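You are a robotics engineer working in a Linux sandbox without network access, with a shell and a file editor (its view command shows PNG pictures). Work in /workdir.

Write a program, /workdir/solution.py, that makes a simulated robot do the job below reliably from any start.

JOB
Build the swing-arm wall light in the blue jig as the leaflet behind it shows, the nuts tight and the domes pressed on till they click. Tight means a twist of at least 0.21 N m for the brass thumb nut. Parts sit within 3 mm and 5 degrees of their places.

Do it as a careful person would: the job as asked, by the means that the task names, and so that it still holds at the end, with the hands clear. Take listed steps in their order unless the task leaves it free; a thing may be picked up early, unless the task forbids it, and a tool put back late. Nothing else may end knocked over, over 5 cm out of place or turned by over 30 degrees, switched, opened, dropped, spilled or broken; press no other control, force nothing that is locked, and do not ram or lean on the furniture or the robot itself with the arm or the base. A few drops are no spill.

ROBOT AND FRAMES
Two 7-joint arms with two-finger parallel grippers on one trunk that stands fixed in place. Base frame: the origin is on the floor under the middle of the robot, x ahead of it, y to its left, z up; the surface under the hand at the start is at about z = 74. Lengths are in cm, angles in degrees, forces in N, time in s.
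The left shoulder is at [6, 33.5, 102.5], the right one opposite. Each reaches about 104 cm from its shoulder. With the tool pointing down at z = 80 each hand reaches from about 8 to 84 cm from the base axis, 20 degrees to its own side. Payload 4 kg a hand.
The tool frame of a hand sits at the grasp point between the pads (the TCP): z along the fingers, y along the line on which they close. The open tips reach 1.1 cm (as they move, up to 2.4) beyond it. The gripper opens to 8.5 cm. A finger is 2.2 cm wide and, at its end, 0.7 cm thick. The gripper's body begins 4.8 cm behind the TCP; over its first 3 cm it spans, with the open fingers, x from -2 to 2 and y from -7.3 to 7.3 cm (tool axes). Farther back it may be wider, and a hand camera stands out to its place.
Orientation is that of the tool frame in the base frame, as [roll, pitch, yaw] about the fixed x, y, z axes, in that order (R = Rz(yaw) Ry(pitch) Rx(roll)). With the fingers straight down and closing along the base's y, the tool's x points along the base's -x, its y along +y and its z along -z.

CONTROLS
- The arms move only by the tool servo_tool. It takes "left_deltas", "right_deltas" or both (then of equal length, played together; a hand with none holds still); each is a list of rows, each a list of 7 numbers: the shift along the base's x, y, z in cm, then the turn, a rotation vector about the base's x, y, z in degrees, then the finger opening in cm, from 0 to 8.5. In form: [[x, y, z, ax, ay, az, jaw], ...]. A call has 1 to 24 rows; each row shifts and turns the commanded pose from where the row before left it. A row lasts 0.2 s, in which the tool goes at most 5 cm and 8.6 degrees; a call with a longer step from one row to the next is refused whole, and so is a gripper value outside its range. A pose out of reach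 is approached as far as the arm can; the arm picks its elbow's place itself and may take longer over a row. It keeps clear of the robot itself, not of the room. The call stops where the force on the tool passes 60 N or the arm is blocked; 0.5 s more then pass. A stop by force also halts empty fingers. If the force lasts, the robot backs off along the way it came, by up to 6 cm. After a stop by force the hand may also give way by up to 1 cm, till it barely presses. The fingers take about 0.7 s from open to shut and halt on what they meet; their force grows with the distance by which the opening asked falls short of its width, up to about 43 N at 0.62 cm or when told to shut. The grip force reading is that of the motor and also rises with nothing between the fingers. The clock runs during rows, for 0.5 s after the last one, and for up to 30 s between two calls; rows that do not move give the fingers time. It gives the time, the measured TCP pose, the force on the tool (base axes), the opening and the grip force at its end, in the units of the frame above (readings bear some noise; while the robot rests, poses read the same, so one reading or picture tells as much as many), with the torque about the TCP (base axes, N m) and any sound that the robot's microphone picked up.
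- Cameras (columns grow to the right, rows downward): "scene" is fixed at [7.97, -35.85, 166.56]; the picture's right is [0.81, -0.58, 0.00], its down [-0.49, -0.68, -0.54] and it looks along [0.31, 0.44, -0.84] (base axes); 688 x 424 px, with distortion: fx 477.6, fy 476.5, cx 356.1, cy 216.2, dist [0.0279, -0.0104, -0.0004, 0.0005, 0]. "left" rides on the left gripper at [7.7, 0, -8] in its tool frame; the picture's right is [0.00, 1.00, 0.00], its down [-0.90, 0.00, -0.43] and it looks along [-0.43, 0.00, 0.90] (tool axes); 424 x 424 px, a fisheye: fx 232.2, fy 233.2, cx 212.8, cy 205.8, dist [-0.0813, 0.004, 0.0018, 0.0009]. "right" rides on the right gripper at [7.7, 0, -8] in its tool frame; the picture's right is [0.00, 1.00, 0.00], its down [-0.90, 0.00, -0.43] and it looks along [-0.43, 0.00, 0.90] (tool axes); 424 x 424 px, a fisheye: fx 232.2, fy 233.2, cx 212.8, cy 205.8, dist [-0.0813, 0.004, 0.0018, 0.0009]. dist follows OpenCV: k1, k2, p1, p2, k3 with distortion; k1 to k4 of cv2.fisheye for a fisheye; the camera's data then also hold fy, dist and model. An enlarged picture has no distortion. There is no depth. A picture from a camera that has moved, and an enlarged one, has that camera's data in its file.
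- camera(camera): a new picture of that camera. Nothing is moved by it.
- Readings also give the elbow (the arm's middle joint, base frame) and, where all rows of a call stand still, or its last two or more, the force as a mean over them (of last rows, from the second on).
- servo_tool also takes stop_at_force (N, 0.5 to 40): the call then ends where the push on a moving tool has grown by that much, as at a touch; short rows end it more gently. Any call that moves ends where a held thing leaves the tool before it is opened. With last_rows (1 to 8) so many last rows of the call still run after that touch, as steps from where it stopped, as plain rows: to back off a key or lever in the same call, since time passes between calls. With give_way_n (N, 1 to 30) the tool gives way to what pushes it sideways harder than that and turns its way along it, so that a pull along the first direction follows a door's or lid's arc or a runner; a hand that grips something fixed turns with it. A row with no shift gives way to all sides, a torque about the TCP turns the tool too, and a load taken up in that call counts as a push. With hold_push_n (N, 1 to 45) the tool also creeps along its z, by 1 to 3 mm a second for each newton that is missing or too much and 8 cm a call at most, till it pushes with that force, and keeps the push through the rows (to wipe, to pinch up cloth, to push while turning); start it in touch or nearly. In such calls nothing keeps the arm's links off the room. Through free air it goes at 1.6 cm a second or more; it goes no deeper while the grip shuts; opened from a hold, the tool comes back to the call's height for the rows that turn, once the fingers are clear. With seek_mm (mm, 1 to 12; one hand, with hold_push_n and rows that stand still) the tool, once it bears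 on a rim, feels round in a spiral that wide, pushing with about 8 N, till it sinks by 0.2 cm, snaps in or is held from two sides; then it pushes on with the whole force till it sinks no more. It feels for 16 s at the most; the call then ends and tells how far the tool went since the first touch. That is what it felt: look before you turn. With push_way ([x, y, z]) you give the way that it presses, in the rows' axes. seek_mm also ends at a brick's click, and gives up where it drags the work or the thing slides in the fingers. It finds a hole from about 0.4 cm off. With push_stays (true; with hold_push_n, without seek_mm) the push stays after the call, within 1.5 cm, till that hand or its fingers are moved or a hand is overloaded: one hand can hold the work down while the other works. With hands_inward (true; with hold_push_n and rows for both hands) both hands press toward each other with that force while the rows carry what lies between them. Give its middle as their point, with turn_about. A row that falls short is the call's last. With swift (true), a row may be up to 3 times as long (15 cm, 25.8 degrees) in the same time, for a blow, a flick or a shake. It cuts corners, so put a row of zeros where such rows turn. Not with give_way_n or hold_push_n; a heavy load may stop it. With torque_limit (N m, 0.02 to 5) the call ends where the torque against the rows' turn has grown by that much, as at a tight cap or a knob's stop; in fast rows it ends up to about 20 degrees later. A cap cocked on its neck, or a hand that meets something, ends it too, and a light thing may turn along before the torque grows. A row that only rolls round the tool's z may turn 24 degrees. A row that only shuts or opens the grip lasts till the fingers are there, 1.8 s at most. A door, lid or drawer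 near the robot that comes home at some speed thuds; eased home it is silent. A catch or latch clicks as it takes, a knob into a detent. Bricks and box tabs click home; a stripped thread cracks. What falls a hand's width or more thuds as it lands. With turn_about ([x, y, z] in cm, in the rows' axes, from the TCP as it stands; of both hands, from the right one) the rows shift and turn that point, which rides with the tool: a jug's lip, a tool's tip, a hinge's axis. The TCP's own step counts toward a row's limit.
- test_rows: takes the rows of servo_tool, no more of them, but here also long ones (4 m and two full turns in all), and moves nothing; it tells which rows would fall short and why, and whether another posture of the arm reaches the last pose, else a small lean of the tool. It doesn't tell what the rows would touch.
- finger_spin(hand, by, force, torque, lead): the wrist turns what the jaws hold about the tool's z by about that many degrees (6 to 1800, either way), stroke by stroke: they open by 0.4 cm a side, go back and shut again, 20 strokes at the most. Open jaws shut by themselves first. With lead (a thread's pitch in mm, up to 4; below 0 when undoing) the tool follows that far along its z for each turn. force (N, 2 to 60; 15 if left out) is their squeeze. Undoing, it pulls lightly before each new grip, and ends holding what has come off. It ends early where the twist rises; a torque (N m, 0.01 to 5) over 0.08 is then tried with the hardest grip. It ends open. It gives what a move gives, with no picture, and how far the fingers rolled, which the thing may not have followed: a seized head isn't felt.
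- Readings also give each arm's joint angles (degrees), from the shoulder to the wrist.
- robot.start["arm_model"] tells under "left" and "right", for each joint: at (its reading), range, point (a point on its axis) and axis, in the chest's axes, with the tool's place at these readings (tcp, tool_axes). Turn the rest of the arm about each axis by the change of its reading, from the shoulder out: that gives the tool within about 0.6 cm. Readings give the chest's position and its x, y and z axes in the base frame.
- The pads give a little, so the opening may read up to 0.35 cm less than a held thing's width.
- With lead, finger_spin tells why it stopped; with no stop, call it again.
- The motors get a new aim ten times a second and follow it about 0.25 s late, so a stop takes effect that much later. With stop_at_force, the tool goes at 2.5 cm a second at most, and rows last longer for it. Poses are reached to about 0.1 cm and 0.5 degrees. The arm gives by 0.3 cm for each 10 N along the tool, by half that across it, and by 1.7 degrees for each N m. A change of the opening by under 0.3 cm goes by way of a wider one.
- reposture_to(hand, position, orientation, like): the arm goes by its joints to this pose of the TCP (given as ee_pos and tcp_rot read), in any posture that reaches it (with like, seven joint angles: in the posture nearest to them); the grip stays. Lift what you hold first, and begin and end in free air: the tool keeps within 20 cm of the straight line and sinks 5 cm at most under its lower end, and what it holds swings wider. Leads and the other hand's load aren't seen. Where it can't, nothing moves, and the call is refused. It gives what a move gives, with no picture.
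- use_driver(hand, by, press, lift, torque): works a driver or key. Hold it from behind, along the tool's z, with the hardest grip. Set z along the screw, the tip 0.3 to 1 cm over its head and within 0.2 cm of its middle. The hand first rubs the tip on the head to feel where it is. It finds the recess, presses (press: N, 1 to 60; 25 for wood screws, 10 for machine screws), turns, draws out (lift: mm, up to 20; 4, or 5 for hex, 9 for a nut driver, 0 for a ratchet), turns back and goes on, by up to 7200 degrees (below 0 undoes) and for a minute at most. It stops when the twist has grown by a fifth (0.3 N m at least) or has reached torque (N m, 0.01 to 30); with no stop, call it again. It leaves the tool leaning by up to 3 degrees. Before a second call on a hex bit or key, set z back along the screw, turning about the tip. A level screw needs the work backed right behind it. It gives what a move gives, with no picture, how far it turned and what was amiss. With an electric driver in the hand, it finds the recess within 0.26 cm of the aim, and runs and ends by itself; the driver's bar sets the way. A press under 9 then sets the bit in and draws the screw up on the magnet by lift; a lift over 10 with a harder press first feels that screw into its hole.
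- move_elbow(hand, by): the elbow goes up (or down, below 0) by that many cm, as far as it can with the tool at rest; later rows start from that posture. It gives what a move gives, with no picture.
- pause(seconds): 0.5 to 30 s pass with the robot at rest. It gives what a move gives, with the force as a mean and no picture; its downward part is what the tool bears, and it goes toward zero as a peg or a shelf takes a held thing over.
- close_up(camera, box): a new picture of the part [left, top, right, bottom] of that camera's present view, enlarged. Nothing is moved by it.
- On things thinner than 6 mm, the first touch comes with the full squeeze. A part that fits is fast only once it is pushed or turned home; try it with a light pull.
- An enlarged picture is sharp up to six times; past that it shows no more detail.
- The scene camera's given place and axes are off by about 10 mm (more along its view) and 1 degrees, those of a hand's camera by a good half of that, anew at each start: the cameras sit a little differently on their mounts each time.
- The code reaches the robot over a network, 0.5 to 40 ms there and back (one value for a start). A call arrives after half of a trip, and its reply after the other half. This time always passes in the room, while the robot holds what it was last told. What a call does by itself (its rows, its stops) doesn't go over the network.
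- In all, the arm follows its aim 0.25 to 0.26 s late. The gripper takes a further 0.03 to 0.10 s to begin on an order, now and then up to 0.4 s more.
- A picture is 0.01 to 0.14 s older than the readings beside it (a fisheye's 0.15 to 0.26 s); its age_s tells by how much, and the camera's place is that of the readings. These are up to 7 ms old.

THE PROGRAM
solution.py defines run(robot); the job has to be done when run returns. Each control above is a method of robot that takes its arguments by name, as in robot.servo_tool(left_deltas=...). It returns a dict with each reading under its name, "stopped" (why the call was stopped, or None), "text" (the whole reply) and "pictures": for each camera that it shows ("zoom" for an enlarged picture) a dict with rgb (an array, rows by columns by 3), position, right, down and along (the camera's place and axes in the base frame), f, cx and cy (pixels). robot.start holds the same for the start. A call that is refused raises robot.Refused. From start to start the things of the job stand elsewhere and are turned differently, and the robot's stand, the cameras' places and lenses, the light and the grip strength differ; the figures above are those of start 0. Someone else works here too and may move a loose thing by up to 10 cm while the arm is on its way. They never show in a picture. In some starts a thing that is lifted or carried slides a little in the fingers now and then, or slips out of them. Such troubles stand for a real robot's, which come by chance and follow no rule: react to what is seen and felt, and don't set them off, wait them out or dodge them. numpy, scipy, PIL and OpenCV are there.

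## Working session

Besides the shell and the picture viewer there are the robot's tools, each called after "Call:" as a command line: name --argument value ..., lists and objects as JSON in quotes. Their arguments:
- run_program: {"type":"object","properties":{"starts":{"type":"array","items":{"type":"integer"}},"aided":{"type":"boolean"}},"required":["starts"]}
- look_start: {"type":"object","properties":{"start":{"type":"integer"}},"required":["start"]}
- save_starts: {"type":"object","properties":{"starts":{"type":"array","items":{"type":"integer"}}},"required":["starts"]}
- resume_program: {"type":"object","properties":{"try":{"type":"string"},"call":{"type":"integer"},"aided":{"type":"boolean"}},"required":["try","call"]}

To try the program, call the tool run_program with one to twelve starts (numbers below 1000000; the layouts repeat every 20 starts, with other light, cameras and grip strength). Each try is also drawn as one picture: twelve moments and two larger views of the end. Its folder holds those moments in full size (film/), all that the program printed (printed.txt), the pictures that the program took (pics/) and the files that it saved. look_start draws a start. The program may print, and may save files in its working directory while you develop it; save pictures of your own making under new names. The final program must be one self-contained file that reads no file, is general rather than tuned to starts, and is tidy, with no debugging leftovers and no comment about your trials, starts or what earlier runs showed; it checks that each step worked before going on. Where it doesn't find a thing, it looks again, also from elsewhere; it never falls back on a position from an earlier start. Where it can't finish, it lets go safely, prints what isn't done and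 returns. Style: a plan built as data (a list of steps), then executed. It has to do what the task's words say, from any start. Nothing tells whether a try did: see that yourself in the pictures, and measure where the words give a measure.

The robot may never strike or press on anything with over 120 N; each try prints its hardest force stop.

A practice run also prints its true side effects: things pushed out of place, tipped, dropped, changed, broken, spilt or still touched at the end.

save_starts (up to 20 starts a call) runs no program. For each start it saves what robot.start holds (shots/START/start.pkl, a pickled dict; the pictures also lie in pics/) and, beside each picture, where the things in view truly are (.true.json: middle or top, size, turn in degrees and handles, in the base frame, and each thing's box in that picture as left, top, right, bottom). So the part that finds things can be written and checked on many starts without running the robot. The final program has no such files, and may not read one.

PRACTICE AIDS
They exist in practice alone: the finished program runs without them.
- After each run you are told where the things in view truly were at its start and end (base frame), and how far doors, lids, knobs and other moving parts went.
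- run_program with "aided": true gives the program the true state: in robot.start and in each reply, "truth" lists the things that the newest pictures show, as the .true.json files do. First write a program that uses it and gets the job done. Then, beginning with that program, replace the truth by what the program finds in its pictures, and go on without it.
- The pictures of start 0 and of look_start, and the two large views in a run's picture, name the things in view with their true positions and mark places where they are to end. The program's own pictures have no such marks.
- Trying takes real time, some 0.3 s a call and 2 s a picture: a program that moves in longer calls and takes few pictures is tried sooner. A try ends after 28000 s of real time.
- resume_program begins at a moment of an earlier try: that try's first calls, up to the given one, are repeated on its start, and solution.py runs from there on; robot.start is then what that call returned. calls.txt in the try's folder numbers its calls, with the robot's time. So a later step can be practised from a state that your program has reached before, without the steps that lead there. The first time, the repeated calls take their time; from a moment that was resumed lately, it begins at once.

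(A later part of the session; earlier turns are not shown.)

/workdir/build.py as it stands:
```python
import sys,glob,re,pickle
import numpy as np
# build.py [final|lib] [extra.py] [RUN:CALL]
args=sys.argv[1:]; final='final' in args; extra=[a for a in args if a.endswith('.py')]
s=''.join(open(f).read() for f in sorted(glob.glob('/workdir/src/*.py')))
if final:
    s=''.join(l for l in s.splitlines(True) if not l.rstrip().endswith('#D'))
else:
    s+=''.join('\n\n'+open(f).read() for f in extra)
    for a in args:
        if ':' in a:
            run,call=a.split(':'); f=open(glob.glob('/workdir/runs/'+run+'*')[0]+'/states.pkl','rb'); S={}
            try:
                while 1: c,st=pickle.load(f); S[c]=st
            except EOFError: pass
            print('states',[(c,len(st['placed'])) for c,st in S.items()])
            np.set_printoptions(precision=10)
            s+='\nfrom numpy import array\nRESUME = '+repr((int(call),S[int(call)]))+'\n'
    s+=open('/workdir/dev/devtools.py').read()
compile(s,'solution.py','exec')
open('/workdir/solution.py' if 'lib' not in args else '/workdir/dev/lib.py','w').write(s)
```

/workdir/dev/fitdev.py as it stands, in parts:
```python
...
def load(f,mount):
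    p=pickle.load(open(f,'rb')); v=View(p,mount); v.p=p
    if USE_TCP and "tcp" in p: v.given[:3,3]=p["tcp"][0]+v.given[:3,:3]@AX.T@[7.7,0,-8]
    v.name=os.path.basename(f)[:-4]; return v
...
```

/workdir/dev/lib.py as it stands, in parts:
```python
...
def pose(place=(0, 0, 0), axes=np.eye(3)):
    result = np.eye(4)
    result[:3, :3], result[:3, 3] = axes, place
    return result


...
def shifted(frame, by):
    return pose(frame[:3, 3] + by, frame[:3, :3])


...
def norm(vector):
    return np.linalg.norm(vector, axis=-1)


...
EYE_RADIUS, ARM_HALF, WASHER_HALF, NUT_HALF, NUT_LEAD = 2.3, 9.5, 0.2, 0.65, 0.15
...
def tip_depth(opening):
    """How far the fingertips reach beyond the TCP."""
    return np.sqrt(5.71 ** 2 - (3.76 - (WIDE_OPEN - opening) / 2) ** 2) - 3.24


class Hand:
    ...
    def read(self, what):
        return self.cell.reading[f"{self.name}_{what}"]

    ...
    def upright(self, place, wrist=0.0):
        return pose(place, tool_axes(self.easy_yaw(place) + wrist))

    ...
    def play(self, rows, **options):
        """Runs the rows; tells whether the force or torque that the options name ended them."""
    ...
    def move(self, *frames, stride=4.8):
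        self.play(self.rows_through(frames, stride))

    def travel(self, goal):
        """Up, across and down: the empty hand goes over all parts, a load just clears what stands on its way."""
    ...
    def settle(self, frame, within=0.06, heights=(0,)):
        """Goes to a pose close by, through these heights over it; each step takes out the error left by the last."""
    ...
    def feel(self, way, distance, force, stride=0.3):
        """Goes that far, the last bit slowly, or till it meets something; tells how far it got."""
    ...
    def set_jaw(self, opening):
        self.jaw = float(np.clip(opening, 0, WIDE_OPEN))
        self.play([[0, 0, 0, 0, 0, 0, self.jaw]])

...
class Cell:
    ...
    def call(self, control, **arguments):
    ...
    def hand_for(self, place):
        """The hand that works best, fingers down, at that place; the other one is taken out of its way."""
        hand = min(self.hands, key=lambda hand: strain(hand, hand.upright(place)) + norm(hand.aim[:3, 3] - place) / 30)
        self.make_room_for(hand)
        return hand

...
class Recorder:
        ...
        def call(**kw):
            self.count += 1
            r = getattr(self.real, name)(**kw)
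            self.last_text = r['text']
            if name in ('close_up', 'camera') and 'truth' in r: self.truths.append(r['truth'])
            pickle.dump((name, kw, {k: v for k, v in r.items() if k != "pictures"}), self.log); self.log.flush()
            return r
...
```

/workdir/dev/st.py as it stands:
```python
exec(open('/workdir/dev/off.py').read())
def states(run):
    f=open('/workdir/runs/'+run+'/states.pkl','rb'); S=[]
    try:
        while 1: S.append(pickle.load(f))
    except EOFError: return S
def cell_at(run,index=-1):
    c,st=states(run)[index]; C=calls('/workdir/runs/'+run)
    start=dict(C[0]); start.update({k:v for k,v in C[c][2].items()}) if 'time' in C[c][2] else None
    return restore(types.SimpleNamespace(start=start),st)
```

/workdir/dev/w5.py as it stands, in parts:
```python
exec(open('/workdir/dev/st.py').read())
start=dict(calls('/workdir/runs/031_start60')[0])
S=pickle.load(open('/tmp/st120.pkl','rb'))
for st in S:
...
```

View /workdir/runs/035_start137/film.png

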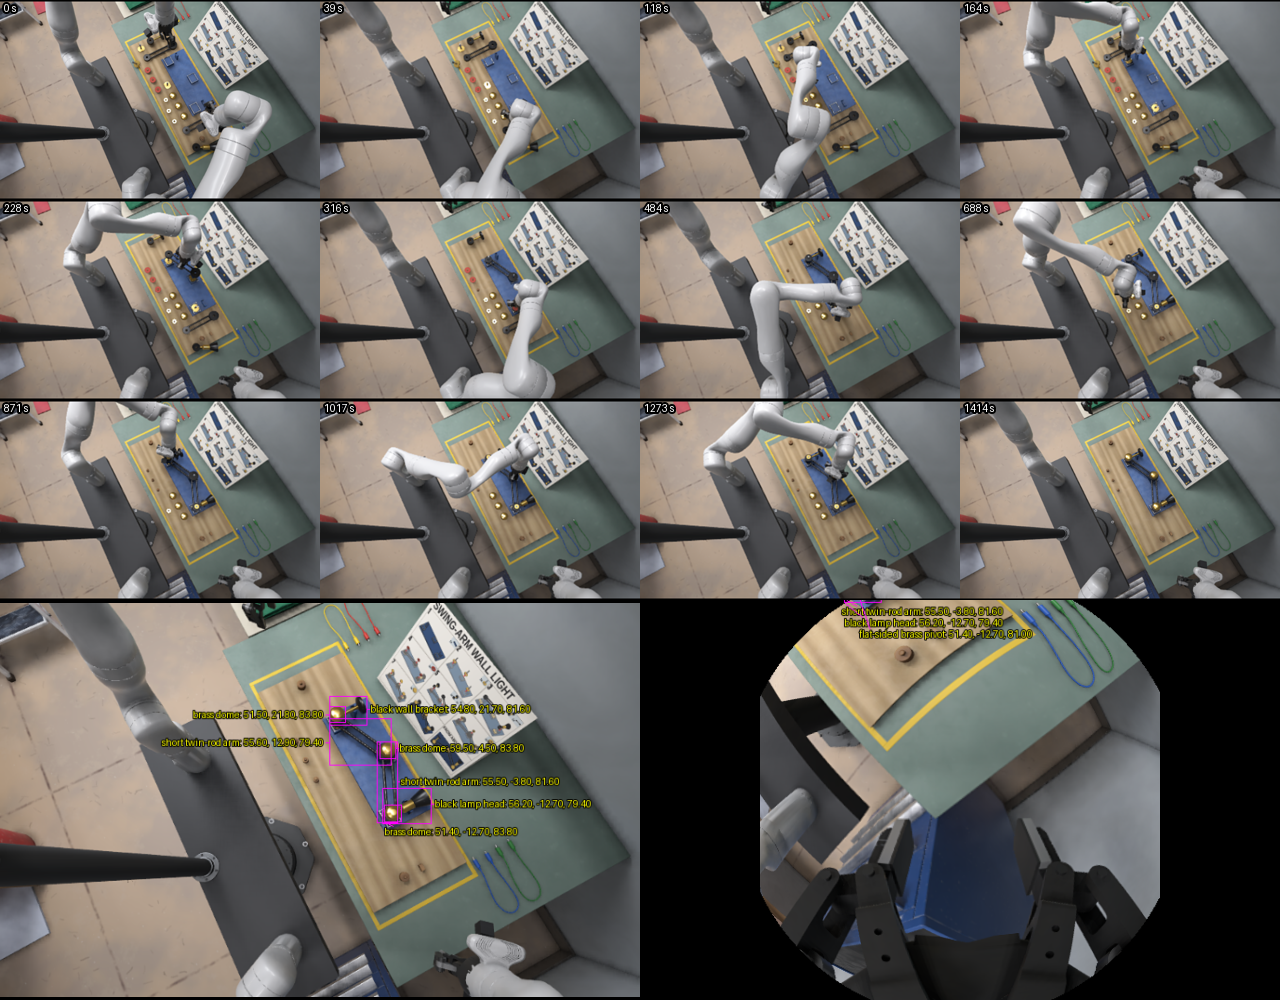

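```bash
cd /workdir; awk '$4=="finger_spin"{printf "%s %s (%.1f s); ", $1,$2,$2-t} {t=$2}' runs/035_start137/calls.txt; echo; echo; awk '$4=="finger_spin"{printf "%s %s (%.1f s); ", $1,$2,$2-t} {t=$2}' runs/035_start133/calls.txt; echo; echo; awk '$4=="finger_spin"{printf "%s %s (%.1f s); ", $1,$2,$2-t} {t=$2}' runs/035_start130/calls.txt; echo; echo; for d in runs/027_* runs/032_* runs/033_*; do echo -n "${d#runs/}: $(awk '$4=="finger_spin"{ if (last && $1-last>25) {printf "%d ", n; n=0}; n++; last=$1 } END{print n}' $d/calls.txt) | "; done; echo; cat dev/x_tq.py; grep -h "spin " runs/031_*/log.txt runs/030_*/log.txt | cut -c1-330 | sed -E 's/^\[[0-9]+ [0-9]+s\] +//' | sed -E 's/[0-9]+ (degrees|strokes)/N \1/g' | sort | uniq -c | sort -rn | head -20
```

```text
418 618.7 (30.0 s); 420 651.7 (29.2 s); 422 664.4 (9.6 s); 424 679.3 (12.7 s); 504 844.2 (23.8 s); 506 871.0 (23.9 s); 508 884.8 (10.8 s); 510 903.1 (15.6 s); 587 1079.3 (31.4 s); 589 1104.1 (23.3 s); 591 1116.6 (9.3 s); 593 1129.3 (10.5 s); 600 1173.2 (24.9 s); 602 1202.2 (25.9 s); 604 1215.2 (9.9 s); 606 1227.9 (10.6 s); 613 1272.8 (25.8 s); 615 1314.4 (38.4 s); 

411 602.5 (26.0 s); 413 650.5 (45.1 s); 415 665.4 (11.6 s); 545 905.0 (37.7 s); 547 949.1 (41.2 s); 549 963.5 (11.4 s); 635 1143.3 (33.2 s); 

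401 570.7 (12.0 s); 475 712.4 (11.9 s); 548 859.7 (11.5 s); 

027_start100: 1 1 1 | 027_start101: 1 1 1 | 027_start102: 1 1 1 | 027_start103: 1 1 1 | 027_start104: 2 1 1 | 027_start105: 1 1 1 | 027_start106: 1 1 1 | 027_start107: 1 1 1 | 027_start108: 1 2 1 | 027_start109: 1 1 1 | 032_start110: 1 1 3 | 032_start111: 1 1 1 | 032_start112: 1 1 1 | 032_start113: 1 1 1 | 032_start114: 1 1 1 | 032_start115: 1 1 1 | 032_start116: 1 1 1 | 032_start117: 1 1 1 | 032_start118: 2 3 2 | 032_start119: 1 3 3 | 033_start120: 5 1 1 | 033_start121: 1 1 1 | 033_start122: 3 2 3 | 033_start123: 1 1 1 | 033_start124: 1 1 1 | 033_start125: 1 1 1 | 033_start126: 1 1 1 | 033_start127: 1 1 1 | 033_start128: 1 1 1 | 033_start129: 1 1 1 | 
def resumed(cell):
    grip = SITES["nut"]
    slots = [s for s in SLOTS if s.kind == "nut"]
    def ang(place):
        t = cell.reading["truth"]; T = t["things"] if isinstance(t, dict) else t
        return [x["yaw"] for x in T if norm(np.array(x["centre"][:2]) - place[:2]) < 1 and ("nut" in x["name"] or "pivot" in x["name"])]
    def state(hand, seat, *label):
        dbg(*label, "ang", ang(seat), "wrist %.0f" % hand.wrist_turn(hand.tool), hand.tool[:3, 3] - seat, hand.read("opening"), hand.read("force"), hand.read("wrist_torque"), str(cell.reading["stopped"])[:60])
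    def thumb(hand, seat, limits):
        opening = 1.4
        top = seat + (NUT_HALF + tip_depth(opening)) * Z
        hand.travel(upright(hand, top + 1.5 * Z, 40)); hand.set_jaw(opening)
        for limit in limits:
            hand.settle(upright(hand, top + 0.5 * Z, 40), within=0.05)
            hand.feel(-Z, 1.0, 4); state(hand, seat, "touch")
            cell.call("servo_tool", **{hand.name + "_deltas": [[0, 0, 0, 0, 0, 0, opening]] * 6}, hold_push_n=42); state(hand, seat, "push")
            cell.call("servo_tool", **{hand.name + "_deltas": [[0, 0, 0, *(1.5 * hand.aim[:3, 2]), opening]] * 24}, hold_push_n=42, torque_limit=limit); state(hand, seat, "turn", limit)
            hand.aim = hand.tool
            for k in range(2):
                cell.call("servo_tool", **{hand.name + "_deltas": [[0, 0, 0.4, 0, 0, 0, opening]] * 3})
            hand.aim = hand.tool
    slot = slots[0]; seat = seats(cell, slot)[0][:3, 3]
    hand = hand_for(cell, seat); hand.jaw = 3
    for k in range(4):
        try:
            put_on(cell, slots[1]); break
        except Trouble as why:
            dbg("TROUBLE", why); take_stock(cell, {slots[1]})
    def home(cell, hand):
        seat = seats(cell, slots[1])[0][:3, 3]
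        state(hand, seat, "light stall")
        hand.move(shifted(hand.aim, 2.5 * Z))
        thumb(hand, seat, (0.08, 0.14, 0.2, 0.26, 0.3, 0.33))
        lowest = seat + (tip_depth(grip.width) - grip.overlaps[0]) * Z
        hand.set_jaw(3.7)
        for k in range(3):
            hand.settle(upright(hand, lowest, 100), within=0.1)
            hand.set_jaw(0); hand.roll(-100, torque_limit=0.4); state(hand, seat, "side")
            hand.set_jaw(3.7)
        return True
    globals()["twist_home"] = home
    tighten(cell, slots[1])
     11 spin 0.300 fingers rolled: 360.0 | strokes: 3
     10 spin 0.300 fingers rolled: 11.0 | strokes: 2 | stopped: the twist at the wrist rose to the torque asked for
      6 spin 0.300 fingers rolled: 2.0 | strokes: 2 | stopped: the twist at the wrist rose to the torque asked for
      5 spin 0.270 fingers rolled: 360.0 | strokes: 3
      5 spin 0.240 fingers rolled: 2.0 | strokes: 2 | stopped: the twist at the wrist rose to the torque asked for
      4 spin 0.300 fingers rolled: 360.0 | strokes: 4
      4 spin 0.240 fingers rolled: 120.0 | strokes: 2
      3 spin 0.300 fingers rolled: 360.0 | strokes: 5
      3 spin 0.270 fingers rolled: 360.0 | strokes: 5
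      2 spin 0.300 fingers rolled: 43.0 | strokes: 2 | stopped: the twist at the wrist rose to the torque asked for
      2 spin 0.300 fingers rolled: 17.0 | strokes: 2 | stopped: the twist at the wrist rose to the torque asked for
      2 spin 0.270 fingers rolled: 360.0 | strokes: 4
      2 spin 0.270 fingers rolled: 2.0 | strokes: 2 | stopped: the twist at the wrist rose to the torque asked for
      1 spin 0.300 fingers rolled: 51.0 | strokes: 2 | stopped: the twist at the wrist rose to the torque asked for
      1 spin 0.300 fingers rolled: 39.0 | strokes: 2 | stopped: the twist at the wrist rose to the torque asked for
      1 spin 0.300 fingers rolled: 38.0 | strokes: 2 | stopped: the twist at the wrist rose to the torque asked for
      1 spin 0.300 fingers rolled: 360.0 | strokes: 6
      1 spin 0.300 fingers rolled: 32.0 | strokes: 2 | stopped: the twist at the wrist rose to the torque asked for
      1 spin 0.300 fingers rolled: 296.0 | strokes: 4 | stopped: the twist at the wrist rose to the torque asked for
      1 spin 0.300 fingers rolled: 279.0 | strokes: 5 | stopped: the twist at the wrist rose to the torque asked for
```

```bash
cd /workdir; for d in runs/030_* runs/031_*; do echo "${d#runs/} grip: $(grep -h 'gripped' $d/log.txt | head -3 | awk '{printf "%s ", $6}') spins: $(grep -h ' spin ' $d/log.txt | awk '{printf "%s ", $4}')"; done; grep -h -A1 -B1 " spin " runs/031_start60/log.txt | head -12 | cut -c1-420
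```

```text
030_start47 grip: 20.100 20.200 20.600  spins: 0.300 0.270 0.240 0.300 0.270 0.300 0.270 0.240 
030_start48 grip: 24.500 23.200 23.500  spins: 0.300 0.270 0.300 0.270 0.240 0.300 0.270 0.240 0.220 
030_start49 grip: 32.900 32.600 32.800  spins: 0.300 0.300 0.300 0.270 
030_start50 grip: 32.100 31.700 31.400  spins: 0.300 0.300 0.300 
030_start51 grip: 25.800 25.800 25.700  spins: 0.300 0.270 0.300 0.270 0.300 0.270 0.240 0.220 
030_start52 grip: 34.800 34.800 34.400  spins: 0.300 0.300 0.300 
030_start53 grip: 30.700 30.900 30.700  spins: 0.300 0.300 0.300 
030_start54 grip: 23.700 23.700 23.300  spins: 0.300 0.270 0.300 0.270 0.240 0.220 0.300 0.270 0.240 0.220 0.300 
030_start55 grip: 30.600 31.000 30.700  spins: 0.300 0.300 
030_start57 grip: 32.800 32.700 32.500  spins: 0.300 0.300 0.300 
030_start58 grip: 42.300 43.400 43.000  spins: 
030_start59 grip: 20.700 20.900 20.600  spins: 0.300 0.300 0.270 0.300 0.270 0.240 
031_start48 grip: 23.800 24.100 23.500  spins: 0.300 0.270 0.240 0.300 0.270 0.300 
031_start51 grip: 26.400 25.900 26.100  spins: 0.300 0.300 0.270 0.240 0.300 0.270 
031_start55 grip: 30.800 30.600 30.800  spins: 0.300 0.300 0.300 
031_start58 grip: 42.700 42.300 42.700  spins: 
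031_start60 grip: 23.600 23.500 23.600  spins: 0.300 0.300 0.270 0.300 
031_start61 grip: 34.500 35.200 34.600  spins: 0.300 0.300 0.300 
031_start62 grip: 31.500 31.700 31.600  spins: 0.300 0.300 0.300 
031_start63 grip: 34.800 34.900 34.400  spins: 0.300 0.300 0.300 
[828 1198s]    stroke -0.091 [-0.01 -0.07 -0.02] 2.770 5.600 [-0.04, 0.0, -0.04] [64.1, 55.3, 68.0, 89.0, -53.1, 72.5, -113.5]
[831 1217s]    spin 0.300 fingers rolled: 39.0 | strokes: 2 | stopped: the twist at the wrist rose to the torque asked for
[834 1219s]    confirm 168 nut ('right',) [ 0.03 -0.01  0.04] [-0.04  0.04  0.  ] 0.842 0.450
--
[905 1346s]    stroke 0.031 [ 0.   -0.04  0.03] 2.780 6.100 [-0.06, 0.0, -0.01] [7.3, 33.0, -0.9, 100.4, 1.1, 46.3, -38.9]
[908 1384s]    spin 0.300 fingers rolled: 360.0 | strokes: 4
[910 1396s]    spin 0.270 fingers rolled: 11.0 | strokes: 2 | stopped: the twist at the wrist rose to the torque asked for
[913 1398s]    confirm 173 nut ('left',) [-0.03  0.01  0.03] [-0.02 -0.09 -0.  ] 0.787 0.450
--
[979 1528s]    stroke 0.065 [ 0.   -0.1   0.06] 2.770 6.900 [0.0, 0.01, -0.06] [11.7, 49.5, -24.4, 71.2, 20.6, 63.3, 55.3]
[982 1547s]    spin 0.300 fingers rolled: 51.0 | strokes: 2 | stopped: the twist at the wrist rose to the torque asked for
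[985 1549s]    confirm 178 nut ('middle',) [ 0.02 -0.04  0.  ] [0.1  0.04 0.01] 0.855 0.450
```

```bash
cd /workdir; sed -n 613,622p runs/035_start137/calls.txt; cat > /tmp/mk137.py <<'EOF'
exec(open('/workdir/dev/st.py').read())
st=pickle.load(open('/tmp/st120.pkl','rb'))[1]
st['jig']=pose([56.48,4.53,75.22]).tolist(); st['loose']=[]; st['placed']=[]
open('/tmp/x_137.py','w').write('from numpy import array\nRESUME = '+repr((616,st))+'''
def resumed(cell):
    for hand in cell.hands: hand.aim, hand.jaw = hand.tool, 3.7
    def things():
        t = cell.reading.get("truth") or []
        return t["things"] if isinstance(t, dict) else t
    def yaw(place):
        return [x["yaw"] for x in things() if norm(np.array(x["centre"][:2]) - place[:2]) < 1 and "nut" in x["name"]]
    for hand in cell.hands: hand.move(shifted(hand.aim, 3 * Z))
    for name, xy in (("middle", (59.5, 4.52)), ("left", (51.48, 21.78)), ("right", (51.42, -12.68))):
        low = np.array([*xy, 83.15]) + (tip_depth(2.8) - 0.35) * Z
        hand = cell.hand_for(low); hand.jaw = 3.7
        hand.travel(hand.upright(low + 4 * Z, 60)); cell.call("camera", camera=hand.name); before = yaw(low)
        hand.settle(hand.upright(low, 60), within=0.1)
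        def twist():
            return np.mean([cell.call("pause", seconds=0.5)[hand.name + "_wrist_torque"][2] for _ in range(3)])
        zero = twist(); hand.set_jaw(0); out = []
        for k in range(12):
            hand.play([[0, 0, 0, *(0.4 * hand.aim[:3, 2]), 0]] * (1 if k < 8 else 4)); out.append(twist() - zero)
        grip = hand.read("grasp_force"); hand.set_jaw(3.7); hand.move(shifted(hand.aim, 4 * Z)); cell.call("camera", camera=hand.name)
        print(name, hand.name, "grip", grip, "zero %.3f" % zero, "twist", " ".join("%.3f" % t for t in out), "nut yaw", before, "->", yaw(low))
''')
EOF
python3 /tmp/mk137.py && python3 build.py /tmp/x_137.py
```

```text
613 1272.8 s finger_spin
614 1276.0 s servo_tool
615 1314.4 s finger_spin
616 1315.7 s servo_tool
617 1316.7 s pause
618 1316.7 s close_up
619 1317.0 s test_rows
620 1320.8 s servo_tool
621 1320.8 s test_rows
622 1324.0 s servo_tool
```

Call:
resume_program --try "035_start137" --call 616 --aided true

```text
start 137: the program ran to its end; ended at 1495 s after 182 calls; force stops 0; side effects: none; picture: runs/036_start137/film.png
truly, at the start (base frame, cm): short twin-rod arm middle [50.3, 31.0, 76.1], turned -180.0 degrees; short twin-rod arm middle [50.3, -22.0, 76.1], turned -180.0 degrees; black wall bracket middle [50.7, 39.5, 78.0], turned -90.0 degrees; black lamp head middle [45.2, -35.4, 76.6], turned -117.0 degrees; flat-sided brass pivot middle [40.0, 38.8, 78.3], turned -8.0 degrees; red friction washer middle [37.0, 23.0, 76.6], turned -90.0 degrees; flat-sided brass pivot middle [31.7, 30.7, 77.8], turned 33.0 degrees; red friction washer middle [37.0, 15.7, 76.6], turned -90.0 degrees; flat-sided brass pivot middle [43.7, 8.4, 78.3], turned -90.0 degrees;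 red friction washer middle [37.0, 8.4, 76.6], turned -90.0 degrees; brass thumb nut middle [38.3, 0.2, 75.8], turned -167.0 degrees; brass dome middle [43.5, 0.6, 76.3], turned -90.0 degrees; brass thumb nut middle [36.7, -6.7, 75.8], turned -90.0 degrees; brass dome middle [43.5, -6.7, 76.3], turned -90.0 degrees; brass thumb nut middle [36.7, -14.0, 75.8], turned -90.0 degrees; brass dome middle [43.5, -14.0, 76.3], turned -90.0 degrees
truly, at the end (base frame, cm): short twin-rod arm middle [55.6, 13.0, 79.4], turned 115.0 degrees; short twin-rod arm middle [55.5, -3.7, 81.6], turned -115.0 degrees; black wall bracket middle [54.8, 21.7, 81.6], turned -91.0 degrees; black lamp head middle [56.2, -12.6, 79.4], turned -90.0 degrees; flat-sided brass pivot middle [51.5, 21.8, 81.0], turned -93.0 degrees; flat-sided brass pivot middle [59.5, 4.6, 81.0], turned -93.0 degrees; flat-sided brass pivot middle [51.5, -12.6, 81.0], turned -93.0 degrees; brass thumb nut middle [51.5, 21.8, 83.1], turned 177.0 degrees; brass dome middle [43.5, 0.6, 76.3], turned -90.0 degrees; brass thumb nut middle [59.5, 4.6, 83.1], turned -108.0 degrees; brass dome middle [43.5, -6.7, 76.3], turned -90.0 degrees; brass thumb nut middle [51.5, -12.6, 83.1], turned -107.0 degrees; brass dome middle [43.5, -14.0, 76.3], turned -90.0 degrees; blue pivot jig middle [56.2, 4.5, 78.6], turned -90.0 degrees; swing light kit board middle [49.5, 4.5, 76.0], turned -90.0 degrees; blue barrel plug middle [67.9, -37.2, 74.6], turned -19.0 degrees
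middle left grip 19.5 zero 0.007 twist 0.140 0.113 0.127 0.120 0.057 0.073 0.090 0.113 0.117 0.090 0.080 0.070 nut yaw [-108.0] -> [-109.0]
left left grip 20.1 zero -0.007 twist 0.080 0.090 0.043 0.117 0.060 0.080 0.090 0.080 0.057 0.100 0.103 0.070 nut yaw [178.0] -> [177.0]
right right grip 19.6 zero 0.003 twist 0.113 0.107 0.103 0.110 0.140 0.113 0.137 0.107 0.137 0.120 0.097 0.103 nut yaw [-105.0] -> [-107.0]
real time 1607 s, cpu 2 s, 500 views
```

```bash
cd /workdir; cp dev/final_035.py solution.py
```

```text
(no output)
```

```bash
cd /workdir; cmp solution.py dev/final_035.py && echo "solution.py = tested build"; grep -lE " ang \[" runs/*/log.txt runs/*/printed.txt 2>/dev/null; for f in $(grep -lE " ang \[" runs/*/log.txt runs/*/printed.txt 2>/dev/null); do echo "== $f"; grep -E " ang \[" $f | cut -c1-210 | head -60; done; ls -l --time-style=full-iso runs/036_start137 | head -12
```

```text
solution.py = tested build
runs/023_start19/log.txt
runs/024_start19/log.txt
runs/025_start19/log.txt
== runs/023_start19/log.txt
[470 712s] begin ang [-92.0, -102.0] wrist 60 [-0.    0.02  2.08] 3.680 0.100 [0.8, -0.7, 0.7] [-0.03, 0.01, 0.0]
[471 714s] free 0.030 False ang [-92.0, -102.0] wrist -61 [-0.01  0.03  2.15] 3.680 0.000 [0.7, 0.0, -0.1] [-0.01, 0.02, 0.04]
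[473 719s] free 0.060 False ang [-92.0, -102.0] wrist -60 [-0.1   0.1   2.02] 3.680 0.100 [-0.7, 0.0, 0.6] [0.03, 0.02, -0.01]
[477 725s] fast 0.240 True ang [-92.0, -102.0] wrist 59 [-0.01 -0.06  2.  ] 2.780 20.900 [0.0, -1.3, 0.7] [-0.04, -0.08, -0.03]
[483 736s] fast 0.280 False ang [-93.0, -103.0] wrist -100 [-0.    0.03  2.11] 2.740 20.400 [0.2, 0.4, 2.3] [0.02, 0.05, 0.21]
[490 751s] fast 0.320 False ang [-93.0, -104.0] wrist -100 [-0.01  0.01  2.17] 2.750 20.500 [-0.6, 0.7, 1.6] [0.04, 0.11, 0.11]
[495 766s] fast 0.400 False ang [-93.0, -104.0] wrist -100 [-0.    0.12  2.11] 2.770 20.000 [0.2, 1.8, 2.3] [0.02, 0.07, 0.08]
[503 777s] touch 1.500 ang [-93.0, -104.0] wrist 40 [-0.01 -0.    2.98] 1.460 0.100 [-0.5, 0.2, 0.9] [0.01, 0.05, -0.02]
[504 778s] pressed 25 ang [-93.0, -104.0] wrist 40 [ 0.02 -0.02  2.97] 1.530 0.800 [-4.9, -2.0, 17.1] [-0.03, 0.21, 0.03]
[505 779s]    turn 2 ang [-93.0, -104.0] wrist 38 [ 0.04 -0.04  2.97] 1.530 1.300 [-3.9, -0.7, 17.3] [-0.03, 0.15, 0.13]
[506 780s]    turn 2 ang [-93.0, -104.0] wrist 36 [ 0.04 -0.04  2.97] 1.530 0.800 [-1.6, -2.4, 17.2] [0.0, 0.18, 0.19]
[507 781s]    turn 2 ang [-93.0, -104.0] wrist 34 [ 0.02 -0.07  3.  ] 1.530 0.800 [-2.9, -2.3, 16.4] [0.14, 0.17, 0.15]
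[508 781s]    turn 4 ang [-93.0, -104.0] wrist 30 [ 0.06 -0.07  3.  ] 1.480 0.000 [-2.8, -3.8, 17.0] [0.06, 0.17, 0.14]
[509 782s]    turn 10 ang [-93.0, -104.0] wrist 20 [ 0.12 -0.06  2.98] 1.480 0.200 [-2.2, -1.3, 16.2] [-0.07, 0.13, 0.12]
[510 783s]    turn 10 ang [-93.0, -104.0] wrist 10 [ 0.11 -0.08  2.98] 1.480 0.100 [-1.4, -2.0, 16.4] [-0.09, 0.14, 0.16]
[511 784s] lifted ang [-93.0, -104.0] wrist 10 [ 0.04 -0.01  4.76] 1.480 0.100 [-0.4, 0.5, 0.4] [0.01, -0.04, 0.03]
[516 790s] touch 1.500 ang [-93.0, -104.0] wrist 40 [0.02 0.05 2.99] 1.480 0.000 [0.2, 0.2, -0.7] [0.02, 0.02, 0.0]
[517 791s] pressed 40 ang [-93.0, -104.0] wrist 40 [0.11 0.04 2.98] 1.590 2.400 [-5.7, -2.2, 25.0] [-0.02, 0.19, 0.03]
[518 792s]    turn 2 ang [-93.0, -104.0] wrist 39 [0.09 0.05 2.98] 1.550 1.400 [-4.4, -2.3, 25.6] [0.0, 0.22, 0.2]
[519 792s]    turn 2 ang [-93.0, -104.0] wrist 37 [0.1  0.04 2.98] 1.550 1.000 [-3.4, -2.3, 25.4] [-0.06, 0.1, 0.21]
[520 793s]    turn 2 ang [-93.0, -104.0] wrist 35 [0.13 0.04 2.98] 1.530 1.300 [-3.4, -2.3, 24.9] [-0.1, 0.15, 0.19]
[521 794s]    turn 4 ang [-93.0, -104.0] wrist 30 [ 0.18 -0.    2.97] 1.570 1.300 [-4.5, -1.8, 26.0] [-0.08, 0.15, 0.21]
[522 795s]    turn 10 ang [-93.0, -104.0] wrist 21 [0.27 0.02 2.97] 1.540 0.700 [-1.1, -2.5, 23.0] [-0.04, 0.14, 0.17]
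[523 795s]    turn 10 ang [-93.0, -104.0] wrist 11 [0.31 0.02 2.97] 1.540 1.200 [-1.1, -2.3, 24.9] [-0.08, 0.14, 0.19]
[524 796s] lifted ang [-93.0, -104.0] wrist 10 [-0.02  0.06  4.35] 1.490 0.100 [-0.4, -1.0, -0.3] [0.02, 0.02, -0.03]
[529 802s] touch 2.100 ang [-93.0, -104.0] wrist 40 [0.06 0.04 2.98] 2.050 0.000 [0.0, -0.4, 0.4] [-0.04, 0.01, 0.02]
[530 803s] pressed 40 ang [-93.0, -104.0] wrist 40 [0.1  0.01 2.91] 2.240 2.300 [-4.7, -2.4, 24.4] [0.0, 0.32, 0.04]
[531 804s]    turn 2 ang [-93.0, -104.0] wrist 38 [ 0.09 -0.    2.91] 2.200 2.400 [-4.6, -3.4, 26.7] [0.0, 0.36, 0.07]
[532 805s]    turn 2 ang [-93.0, -104.0] wrist 36 [ 0.07 -0.    2.91] 2.200 2.100 [-4.3, -4.1, 26.4] [0.03, 0.26, 0.19]
[533 806s]    turn 2 ang [-93.0, -104.0] wrist 34 [ 0.1  -0.02  2.91] 2.240 2.200 [-5.2, -3.3, 24.6] [0.05, 0.26, 0.15]
[534 806s]    turn 4 ang [-93.0, -104.0] wrist 30 [ 0.07 -0.03  2.92] 2.190 2.300 [-5.7, -3.8, 24.9] [0.05, 0.3, 0.22]
[535 807s]    turn 10 ang [-93.0, -105.0] wrist 20 [ 0.05 -0.04  2.93] 2.190 1.400 [-6.1, -4.4, 25.4] [-0.02, 0.28, 0.21]
== runs/024_start19/log.txt
[472 714s] touch ang [-92.0, -102.0] wrist 40 [-0.02  0.01  2.98] 1.320 [1.2, 0.1, 0.4] [0.07, 0.0, 0.03] stopped in row 7 (right hand): the force on the tool changed
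[473 716s] push ang [-92.0, -102.0] wrist 40 [0.02 0.02 2.95] 1.470 [-7.6, -8.5, 43.6] [-0.08, 0.49, 0.04] None
[474 717s] turn 0.220 ang [-92.0, -102.0] wrist 40 [0.09 0.06 2.99] 1.370 [-0.9, -0.8, 1.1] [0.01, 0.01, 0.0] stopped in row 2 (right hand): the torque grew by the amount
[475 718s] lifted ang [-92.0, -102.0] wrist 40 [0.09 0.03 5.05] 1.370 [0.4, 0.4, -0.1] [0.02, 0.0, 0.0] None
[477 720s] touch ang [-92.0, -102.0] wrist 40 [-0.   -0.    2.99] 1.400 [0.1, 0.1, 1.3] [-0.02, 0.01, 0.01] stopped in row 7 (right hand): the force on the tool changed
[478 722s] push ang [-93.0, -102.0] wrist 40 [ 0.04 -0.    2.97] 1.480 [-7.4, -8.8, 41.9] [0.0, 0.52, 0.04] None
[479 723s] turn 0.260 ang [-93.0, -102.0] wrist 40 [ 0.14 -0.    2.99] 1.370 [-0.7, -1.7, 1.2] [-0.01, 0.0, -0.01] stopped in row 3 (right hand): the torque grew by the amount
[480 724s] lifted ang [-93.0, -102.0] wrist 40 [0.12 0.04 5.07] 1.370 [-0.1, -0.1, 0.6] [-0.01, 0.02, -0.01] None
[482 727s] touch ang [-93.0, -102.0] wrist 40 [-0.    0.05  2.99] 1.370 [0.2, 0.1, 0.2] [0.03, 0.02, 0.0] stopped in row 6 (right hand): the force on the tool changed
[483 728s] push ang [-93.0, -102.0] wrist 40 [0.05 0.05 2.96] 1.460 [-6.4, -7.3, 44.7] [-0.07, 0.43, 0.05] None
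[484 737s] turn 0.300 ang [-93.0, -102.0] wrist 4 [0.17 0.19 2.93] 1.640 [-5.6, -3.1, 42.2] [-0.33, 0.23, 0.27] None
[485 738s] lifted ang [-93.0, -102.0] wrist 5 [0.19 0.16 2.98] 1.370 [0.1, -0.5, 3.3] [0.01, 0.01, 0.02] stopped in row 2 (right hand): the held thing left the tool;
[490 744s] touch ang [-93.0, -102.0] wrist 40 [-0.01  0.07  2.99] 1.370 [-0.2, -0.2, 0.0] [-0.03, 0.02, 0.0] stopped in row 7 (right hand): the force on the tool changed
[491 746s] push ang [-93.0, -102.0] wrist 40 [0.03 0.05 2.95] 1.460 [-7.8, -7.3, 41.7] [0.12, 0.36, -0.09] None
[492 746s] turn 0.350 ang [-93.0, -102.0] wrist 40 [ 0.11 -0.    2.98] 1.360 [-0.2, -1.7, 2.0] [-0.01, -0.01, -0.03] stopped in row 2 (right hand): the torque grew by the amount
[493 748s] lifted ang [-93.0, -102.0] wrist 40 [0.08 0.05 5.05] 1.360 [0.5, -0.7, 0.0] [0.02, 0.02, -0.01] None
== runs/025_start19/log.txt
[534 834s] light stall ang [-93.0, -99.0] wrist -122 [-0.05  0.05  2.06] 3.690 [-0.7, -0.3, -0.6] [-0.02, -0.01, 0.0] None
[539 843s] touch ang [-93.0, -99.0] wrist 40 [-0.03  0.02  2.99] 1.380 [-0.1, -0.4, 0.0] [0.0, 0.01, 0.02] stopped in row 7 (left hand): the force on the tool changed 
[540 845s] push ang [-93.0, -99.0] wrist 40 [ 0.07 -0.11  2.96] 1.610 [-7.6, 2.4, 41.6] [0.26, 0.44, 0.03] None
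[541 846s] turn 0.080 ang [-92.0, -100.0] wrist 40 [ 0.11 -0.1   3.  ] 1.360 [-0.6, -0.3, 2.8] [-0.05, 0.0, -0.02] stopped in row 2 (left hand): the torque grew by the amount 
[546 851s] touch ang [-92.0, -100.0] wrist 40 [ 0.09 -0.05  2.99] 1.360 [0.5, 0.1, -0.2] [0.03, 0.02, 0.01] stopped in row 7 (left hand): the force on the tool changed 
[547 853s] push ang [-92.0, -100.0] wrist 40 [ 0.14 -0.13  2.96] 1.570 [-9.0, 3.1, 42.2] [0.26, 0.42, 0.03] None
[548 854s] turn 0.140 ang [-92.0, -102.0] wrist 40 [ 0.19 -0.17  3.  ] 1.360 [-0.7, -0.3, 3.0] [0.01, -0.02, -0.01] stopped in row 2 (left hand): the torque grew by the amount 
[553 859s] touch ang [-92.0, -102.0] wrist 40 [ 0.12 -0.01  3.01] 1.360 [-0.4, 0.1, 1.0] [0.01, 0.01, -0.02] stopped in row 7 (left hand): the force on the tool changed 
[554 861s] push ang [-92.0, -102.0] wrist 40 [ 0.14 -0.12  2.97] 1.550 [-7.9, 2.2, 42.6] [0.25, 0.47, -0.01] None
[555 862s] turn 0.200 ang [-92.0, -103.0] wrist 40 [ 0.22 -0.08  3.01] 1.370 [-0.9, 1.0, 3.4] [-0.03, -0.04, 0.0] stopped in row 2 (left hand): the torque grew by the amount 
[560 868s] touch ang [-92.0, -103.0] wrist 40 [ 0.   -0.06  2.99] 1.370 [-0.2, 0.0, -0.4] [-0.03, 0.02, 0.02] stopped in row 7 (left hand): the force on the tool changed 
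[561 869s] push ang [-92.0, -103.0] wrist 40 [ 0.07 -0.15  2.97] 1.560 [-9.0, 3.1, 42.2] [0.28, 0.4, 0.03] None
[562 870s] turn 0.260 ang [-92.0, -104.0] wrist 40 [ 0.14 -0.09  2.98] 1.320 [-1.2, 0.0, 4.8] [-0.01, 0.0, 0.04] stopped in row 2 (left hand): the torque grew by the amount 
[566 875s] touch ang [-92.0, -104.0] wrist 40 [ 0.03 -0.    2.99] 1.360 [-0.7, -0.1, 1.0] [-0.02, 0.02, -0.01] stopped in row 7 (left hand): the force on the tool changed 
[567 877s] push ang [-92.0, -104.0] wrist 40 [ 0.09 -0.09  2.96] 1.570 [-7.9, 2.4, 41.6] [0.26, 0.42, 0.02] None
[568 878s] turn 0.300 ang [-92.0, -104.0] wrist 39 [ 0.12 -0.08  3.  ] 1.370 [-1.5, 0.4, 3.2] [-0.01, 0.02, -0.02] stopped in row 3 (left hand): the torque grew by the amount 
[572 883s] touch ang [-92.0, -104.0] wrist 40 [ 0.02 -0.02  2.98] 1.370 [0.2, -0.1, 1.1] [-0.02, 0.01, -0.04] stopped in row 7 (left hand): the force on the tool changed 
[573 885s] push ang [-92.0, -104.0] wrist 40 [ 0.06 -0.15  2.94] 1.610 [-8.6, 1.8, 43.0] [0.26, 0.49, 0.05] None
[574 886s] turn 0.330 ang [-92.0, -104.0] wrist 39 [ 0.1  -0.17  2.99] 1.330 [-0.8, -0.2, 0.2] [0.02, 0.0, 0.0] stopped in row 3 (left hand): the torque grew by the amount 
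[580 899s] side ang [-93.0, -107.0] wrist -100 [ 0.01 -0.02  2.12] 2.750 [2.9, 0.0, 1.6] [0.06, -0.01, -0.02] None
[584 912s] side ang [-93.0, -108.0] wrist -100 [0.06 0.01 2.09] 2.730 [2.8, -0.1, 1.7] [-0.01, -0.09, 0.03] None
[588 926s] side ang [-93.0, -109.0] wrist -100 [ 0.04 -0.    2.09] 2.760 [4.1, -1.5, 0.4] [-0.06, -0.11, 0.02] None
total 2380
-rw-r--r-- 1 agent agent  725147 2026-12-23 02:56:56.723246469 +0000 calls.pkl
-rw-r--r-- 1 agent agent   17291 1970-01-01 00:00:00.000000000 +0000 calls.txt
drwxr-xr-x 2 agent agent    4096 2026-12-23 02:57:53.011248210 +0000 film
-rw-r--r-- 1 agent agent 1560951 1970-01-01 00:00:00.000000000 +0000 film.png
-rw-r--r-- 1 agent agent     189 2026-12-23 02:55:25.799243658 +0000 log.txt
drwxr-xr-x 2 agent agent    4096 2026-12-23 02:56:56.712675954 +0000 pics
-rw-r--r-- 1 agent agent     454 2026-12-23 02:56:56.723246469 +0000 printed.txt
-rw-r--r-- 1 agent agent  106093 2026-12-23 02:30:08.445326608 +0000 solution.py
```

```bash
cd /workdir; cat > /tmp/tw.py <<'EOF'
import pickle,glob,numpy as np
def calls(run):
    f=open(run+'/calls.pkl','rb'); out=[]
    try:
        while 1: out.append(pickle.load(f))
    except EOFError: return out
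C=calls('runs/036_start137')
z=[(c[0],c[2]['left_wrist_torque'][2],c[2]['right_wrist_torque'][2]) for c in C[1:] if 'time' in c[2]]
print('idle hand twist sd',np.std([r for n,l,r in z[:100]]))
for c in C[1:62]:
    if 'time' in c[2]: print(c[0][:5],c[2]['left_tcp_rot'][2],c[2]['left_wrist_torque'][2],end=' | ')
print()
for run in ('runs/030_start47','runs/030_start59','runs/030_start48','runs/030_start54','runs/030_start52'):
    C=calls(run); print(run)
    for i,c in enumerate(C[1:],1):
        if c[0]=='finger_spin':
            def nut(k,place):
                t=C[k][2].get('truth') or []; T=t['things'] if isinstance(t,dict) else t
                return [(x['name'][-5:],x['yaw']) for x in T if np.hypot(*(np.array(x['centre'][:2])-place[:2]))<1 and ('nut' in x['name'] or 'pivot' in x['name'])]
            p=np.array(c[2][c[1]['hand']+'_ee_pos'])
            print('  ',i,c[1]['torque'],'STOP' if 'asked for' in c[2]['text'] else 'none',nut(i-1,p),'->',nut(i,p))
EOF
python3 /tmp/tw.py
```

```text
idle hand twist sd 0.019182283492848288
servo -57.9 0.0 | servo -57.9 0.04 | servo -57.9 0.02 | servo 31.9 -0.01 | servo 31.8 0.01 | servo 31.8 0.04 | pause 31.8 0.02 | pause 31.8 -0.03 | pause 31.8 0.03 | servo 31.8 -0.03 | servo 31.6 0.17 | pause 31.6 0.15 | pause 31.5 0.15 | pause 31.5 0.14 | servo 31.3 0.17 | pause 31.2 0.12 | pause 31.2 0.09 | pause 31.1 0.15 | servo 30.9 0.18 | pause 30.9 0.19 | pause 30.8 0.06 | pause 30.8 0.15 | servo 30.6 0.21 | pause 30.5 0.09 | pause 30.5 0.19 | pause 30.4 0.1 | servo 30.2 0.19 | pause 30.1 0.15 | pause 30.1 0.03 | pause 30.1 0.01 | servo 29.7 0.13 | pause 29.7 0.12 | pause 29.6 0.08 | pause 29.6 0.04 | servo 29.4 0.09 | pause 29.3 0.08 | pause 29.3 0.13 | pause 29.3 0.08 | servo 29.1 0.16 | pause 29.0 0.12 | pause 29.0 0.12 | pause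 29.0 0.12 | servo 27.3 0.15 | pause 27.3 0.11 | pause 27.2 0.1 | pause 27.2 0.16 | servo 25.8 0.14 | pause 25.7 0.11 | pause 25.7 0.07 | pause 25.7 0.11 | servo 24.2 0.15 | pause 24.1 0.11 | pause 24.1 0.06 | pause 24.1 0.09 | servo 22.6 0.11 | pause 22.6 0.09 | pause 22.6 0.05 | pause 22.5 0.09 | servo 22.2 -0.01 | 
runs/030_start47
   723 0.3 none [('pivot', -93.0), ('b nut', -102.0)] -> [('pivot', -92.0), ('b nut', -109.0)]
   725 0.27 none [('pivot', -92.0), ('b nut', -109.0)] -> [('pivot', -93.0), ('b nut', -110.0)]
   727 0.24 STOP [('pivot', -93.0), ('b nut', -110.0)] -> [('pivot', -92.0), ('b nut', -110.0)]
   806 0.3 none [('pivot', -93.0), ('b nut', -102.0)] -> [('pivot', -93.0), ('b nut', -105.0)]
   808 0.27 STOP [('pivot', -93.0), ('b nut', -105.0)] -> [('pivot', -93.0), ('b nut', -107.0)]
   878 0.3 none [('pivot', 87.0), ('b nut', -130.0)] -> [('pivot', 87.0), ('b nut', -138.0)]
   880 0.27 none [('pivot', 87.0), ('b nut', -138.0)] -> [('pivot', 87.0), ('b nut', -140.0)]
   882 0.24 STOP [('pivot', 87.0), ('b nut', -140.0)] -> [('pivot', 87.0), ('b nut', -140.0)]
runs/030_start59
   727 0.3 STOP [('pivot', -93.0), ('b nut', -101.0)] -> [('pivot', -92.0), ('b nut', -106.0)]
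   810 0.3 none [('pivot', -92.0), ('b nut', -101.0)] -> [('pivot', -93.0), ('b nut', -108.0)]
   812 0.27 STOP [('pivot', -93.0), ('b nut', -108.0)] -> [('pivot', -93.0), ('b nut', -109.0)]
   888 0.3 none [('pivot', 87.0), ('b nut', -100.0)] -> [('pivot', 87.0), ('b nut', -106.0)]
   890 0.27 none [('pivot', 87.0), ('b nut', -106.0)] -> [('pivot', 87.0), ('b nut', -107.0)]
   892 0.24 STOP [('pivot', 87.0), ('b nut', -107.0)] -> [('pivot', 87.0), ('b nut', -107.0)]
runs/030_start48
   951 0.3 none [('pivot', -92.0), ('b nut', -94.0)] -> [('pivot', -93.0), ('b nut', -105.0)]
   953 0.27 STOP [('pivot', -93.0), ('b nut', -105.0)] -> [('pivot', -92.0), ('b nut', -105.0)]
   1195 0.3 none [('pivot', -93.0), ('b nut', -2.0)] -> [('pivot', -93.0), ('b nut', -12.0)]
   1197 0.27 none [('pivot', -93.0), ('b nut', -12.0)] -> [('pivot', -93.0), ('b nut', -13.0)]
   1199 0.24 STOP [('pivot', -93.0), ('b nut', -13.0)] -> [('pivot', -93.0), ('b nut', -13.0)]
   1276 0.3 none [('pivot', -93.0), ('b nut', -115.0)] -> [('pivot', -93.0), ('b nut', -121.0)]
   1278 0.27 none [('pivot', -93.0), ('b nut', -121.0)] -> [('pivot', -93.0), ('b nut', -122.0)]
   1280 0.24 none [('pivot', -93.0), ('b nut', -122.0)] -> [('pivot', -93.0), ('b nut', -122.0)]
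   1282 0.22 STOP [('pivot', -93.0), ('b nut', -122.0)] -> [('pivot', -93.0), ('b nut', -122.0)]
runs/030_start54
   710 0.3 none [('pivot', -92.0), ('b nut', -108.0)] -> [('pivot', -93.0), ('b nut', -119.0)]
   712 0.27 STOP [('pivot', -93.0), ('b nut', -119.0)] -> [('pivot', -92.0), ('b nut', -119.0)]
   752 0.3 none [('pivot', -88.0), ('b nut', -12.0)] -> [('pivot', -93.0), ('b nut', -13.0)]
   754 0.27 none [('pivot', -93.0), ('b nut', -13.0)] -> [('pivot', -93.0), ('b nut', -13.0)]
   756 0.24 none [('pivot', -93.0), ('b nut', -13.0)] -> [('pivot', -93.0), ('b nut', -134.0)]
   758 0.22 none [('pivot', -93.0), ('b nut', -134.0)] -> [('pivot', -93.0), ('b nut', 47.0)]
   780 0.3 none [('pivot', -93.0), ('b nut', 7.0)] -> [('pivot', -93.0), ('b nut', -10.0)]
   782 0.27 none [('pivot', -93.0), ('b nut', -10.0)] -> [('pivot', -93.0), ('b nut', -11.0)]
   784 0.24 none [('pivot', -93.0), ('b nut', -11.0)] -> [('pivot', -93.0), ('b nut', -12.0)]
   786 0.22 STOP [('pivot', -93.0), ('b nut', -12.0)] -> [('pivot', -93.0), ('b nut', -12.0)]
   859 0.3 STOP [('pivot', -93.0), ('b nut', -99.0)] -> [('pivot', -93.0), ('b nut', -113.0)]
runs/030_start52
   575 0.3 STOP [('pivot', -92.0), ('b nut', -81.0)] -> [('pivot', -92.0), ('b nut', -110.0)]
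   649 0.3 STOP [('pivot', -93.0), ('b nut', -94.0)] -> [('pivot', -93.0), ('b nut', -107.0)]
   770 0.3 STOP [('pivot', 87.0), ('b nut', 97.0)] -> [('pivot', 87.0), ('b nut', 75.0)]
```

```bash
cd /workdir; cat > /tmp/mk137.py <<'EOF'
exec(open('/workdir/dev/st.py').read())
st=pickle.load(open('/tmp/st120.pkl','rb'))[1]
st['jig']=pose([56.48,4.53,75.22]).tolist(); st['loose']=[]; st['placed']=[]
open('/tmp/x_137.py','w').write('from numpy import array\nRESUME = '+repr((616,st))+'''
def resumed(cell):
    for hand in cell.hands: hand.aim, hand.jaw = hand.tool, 3.7
    def things():
        t = cell.reading.get("truth") or []
        return t["things"] if isinstance(t, dict) else t
    def yaw(place):
        return [x["yaw"] for k in ("nut", "pivot") for x in things() if norm(np.array(x["centre"][:2]) - place[:2]) < 1 and k in x["name"]]
    for hand in cell.hands: hand.move(shifted(hand.aim, 3 * Z))
    for name, xy in (("middle", (59.5, 4.52)), ("left", (51.48, 21.78)), ("right", (51.42, -12.68))):
        top = np.array([*xy, 83.15]) + (NUT_HALF + tip_depth(1.4)) * Z
        hand = cell.hand_for(top); hand.jaw = 3.7; key = hand.name + "_deltas"
        hand.travel(hand.upright(top + 3 * Z, 40)); cell.call("camera", camera=hand.name); before = yaw(top)
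        hand.set_jaw(1.4); hand.settle(hand.upright(top + 0.5 * Z, 40), within=0.06); hand.feel(-Z, 1.0, 4)
        cell.call("servo_tool", **{key: [[0, 0, 0, 0, 0, 0, 1.4]] * 6}, hold_push_n=42, push_stays=True)
        out = []
        for k in range(8):
            cell.call("servo_tool", **{key: [[0, 0, 0, *(0.5 * hand.aim[:3, 2]), 1.4]] * 4}, hold_push_n=42, push_stays=True)
            out.append("%.2f@%s" % (hand.read("wrist_torque")[2], yaw(top)))
        push = hand.read("force")[2]
        for k in range(2): cell.call("servo_tool", **{key: [[0, 0, 0.6, 0, 0, 0, 1.4]] * 3})
        hand.aim = hand.tool; hand.set_jaw(3.7); hand.move(shifted(hand.aim, 2 * Z)); cell.call("camera", camera=hand.name)
        print(name, hand.name, "push", push, "before [nut, pivot]", before, "twist", *out, "after", yaw(top))
''')
EOF
python3 /tmp/mk137.py && python3 build.py /tmp/x_137.py
```

```text
(no output)
```

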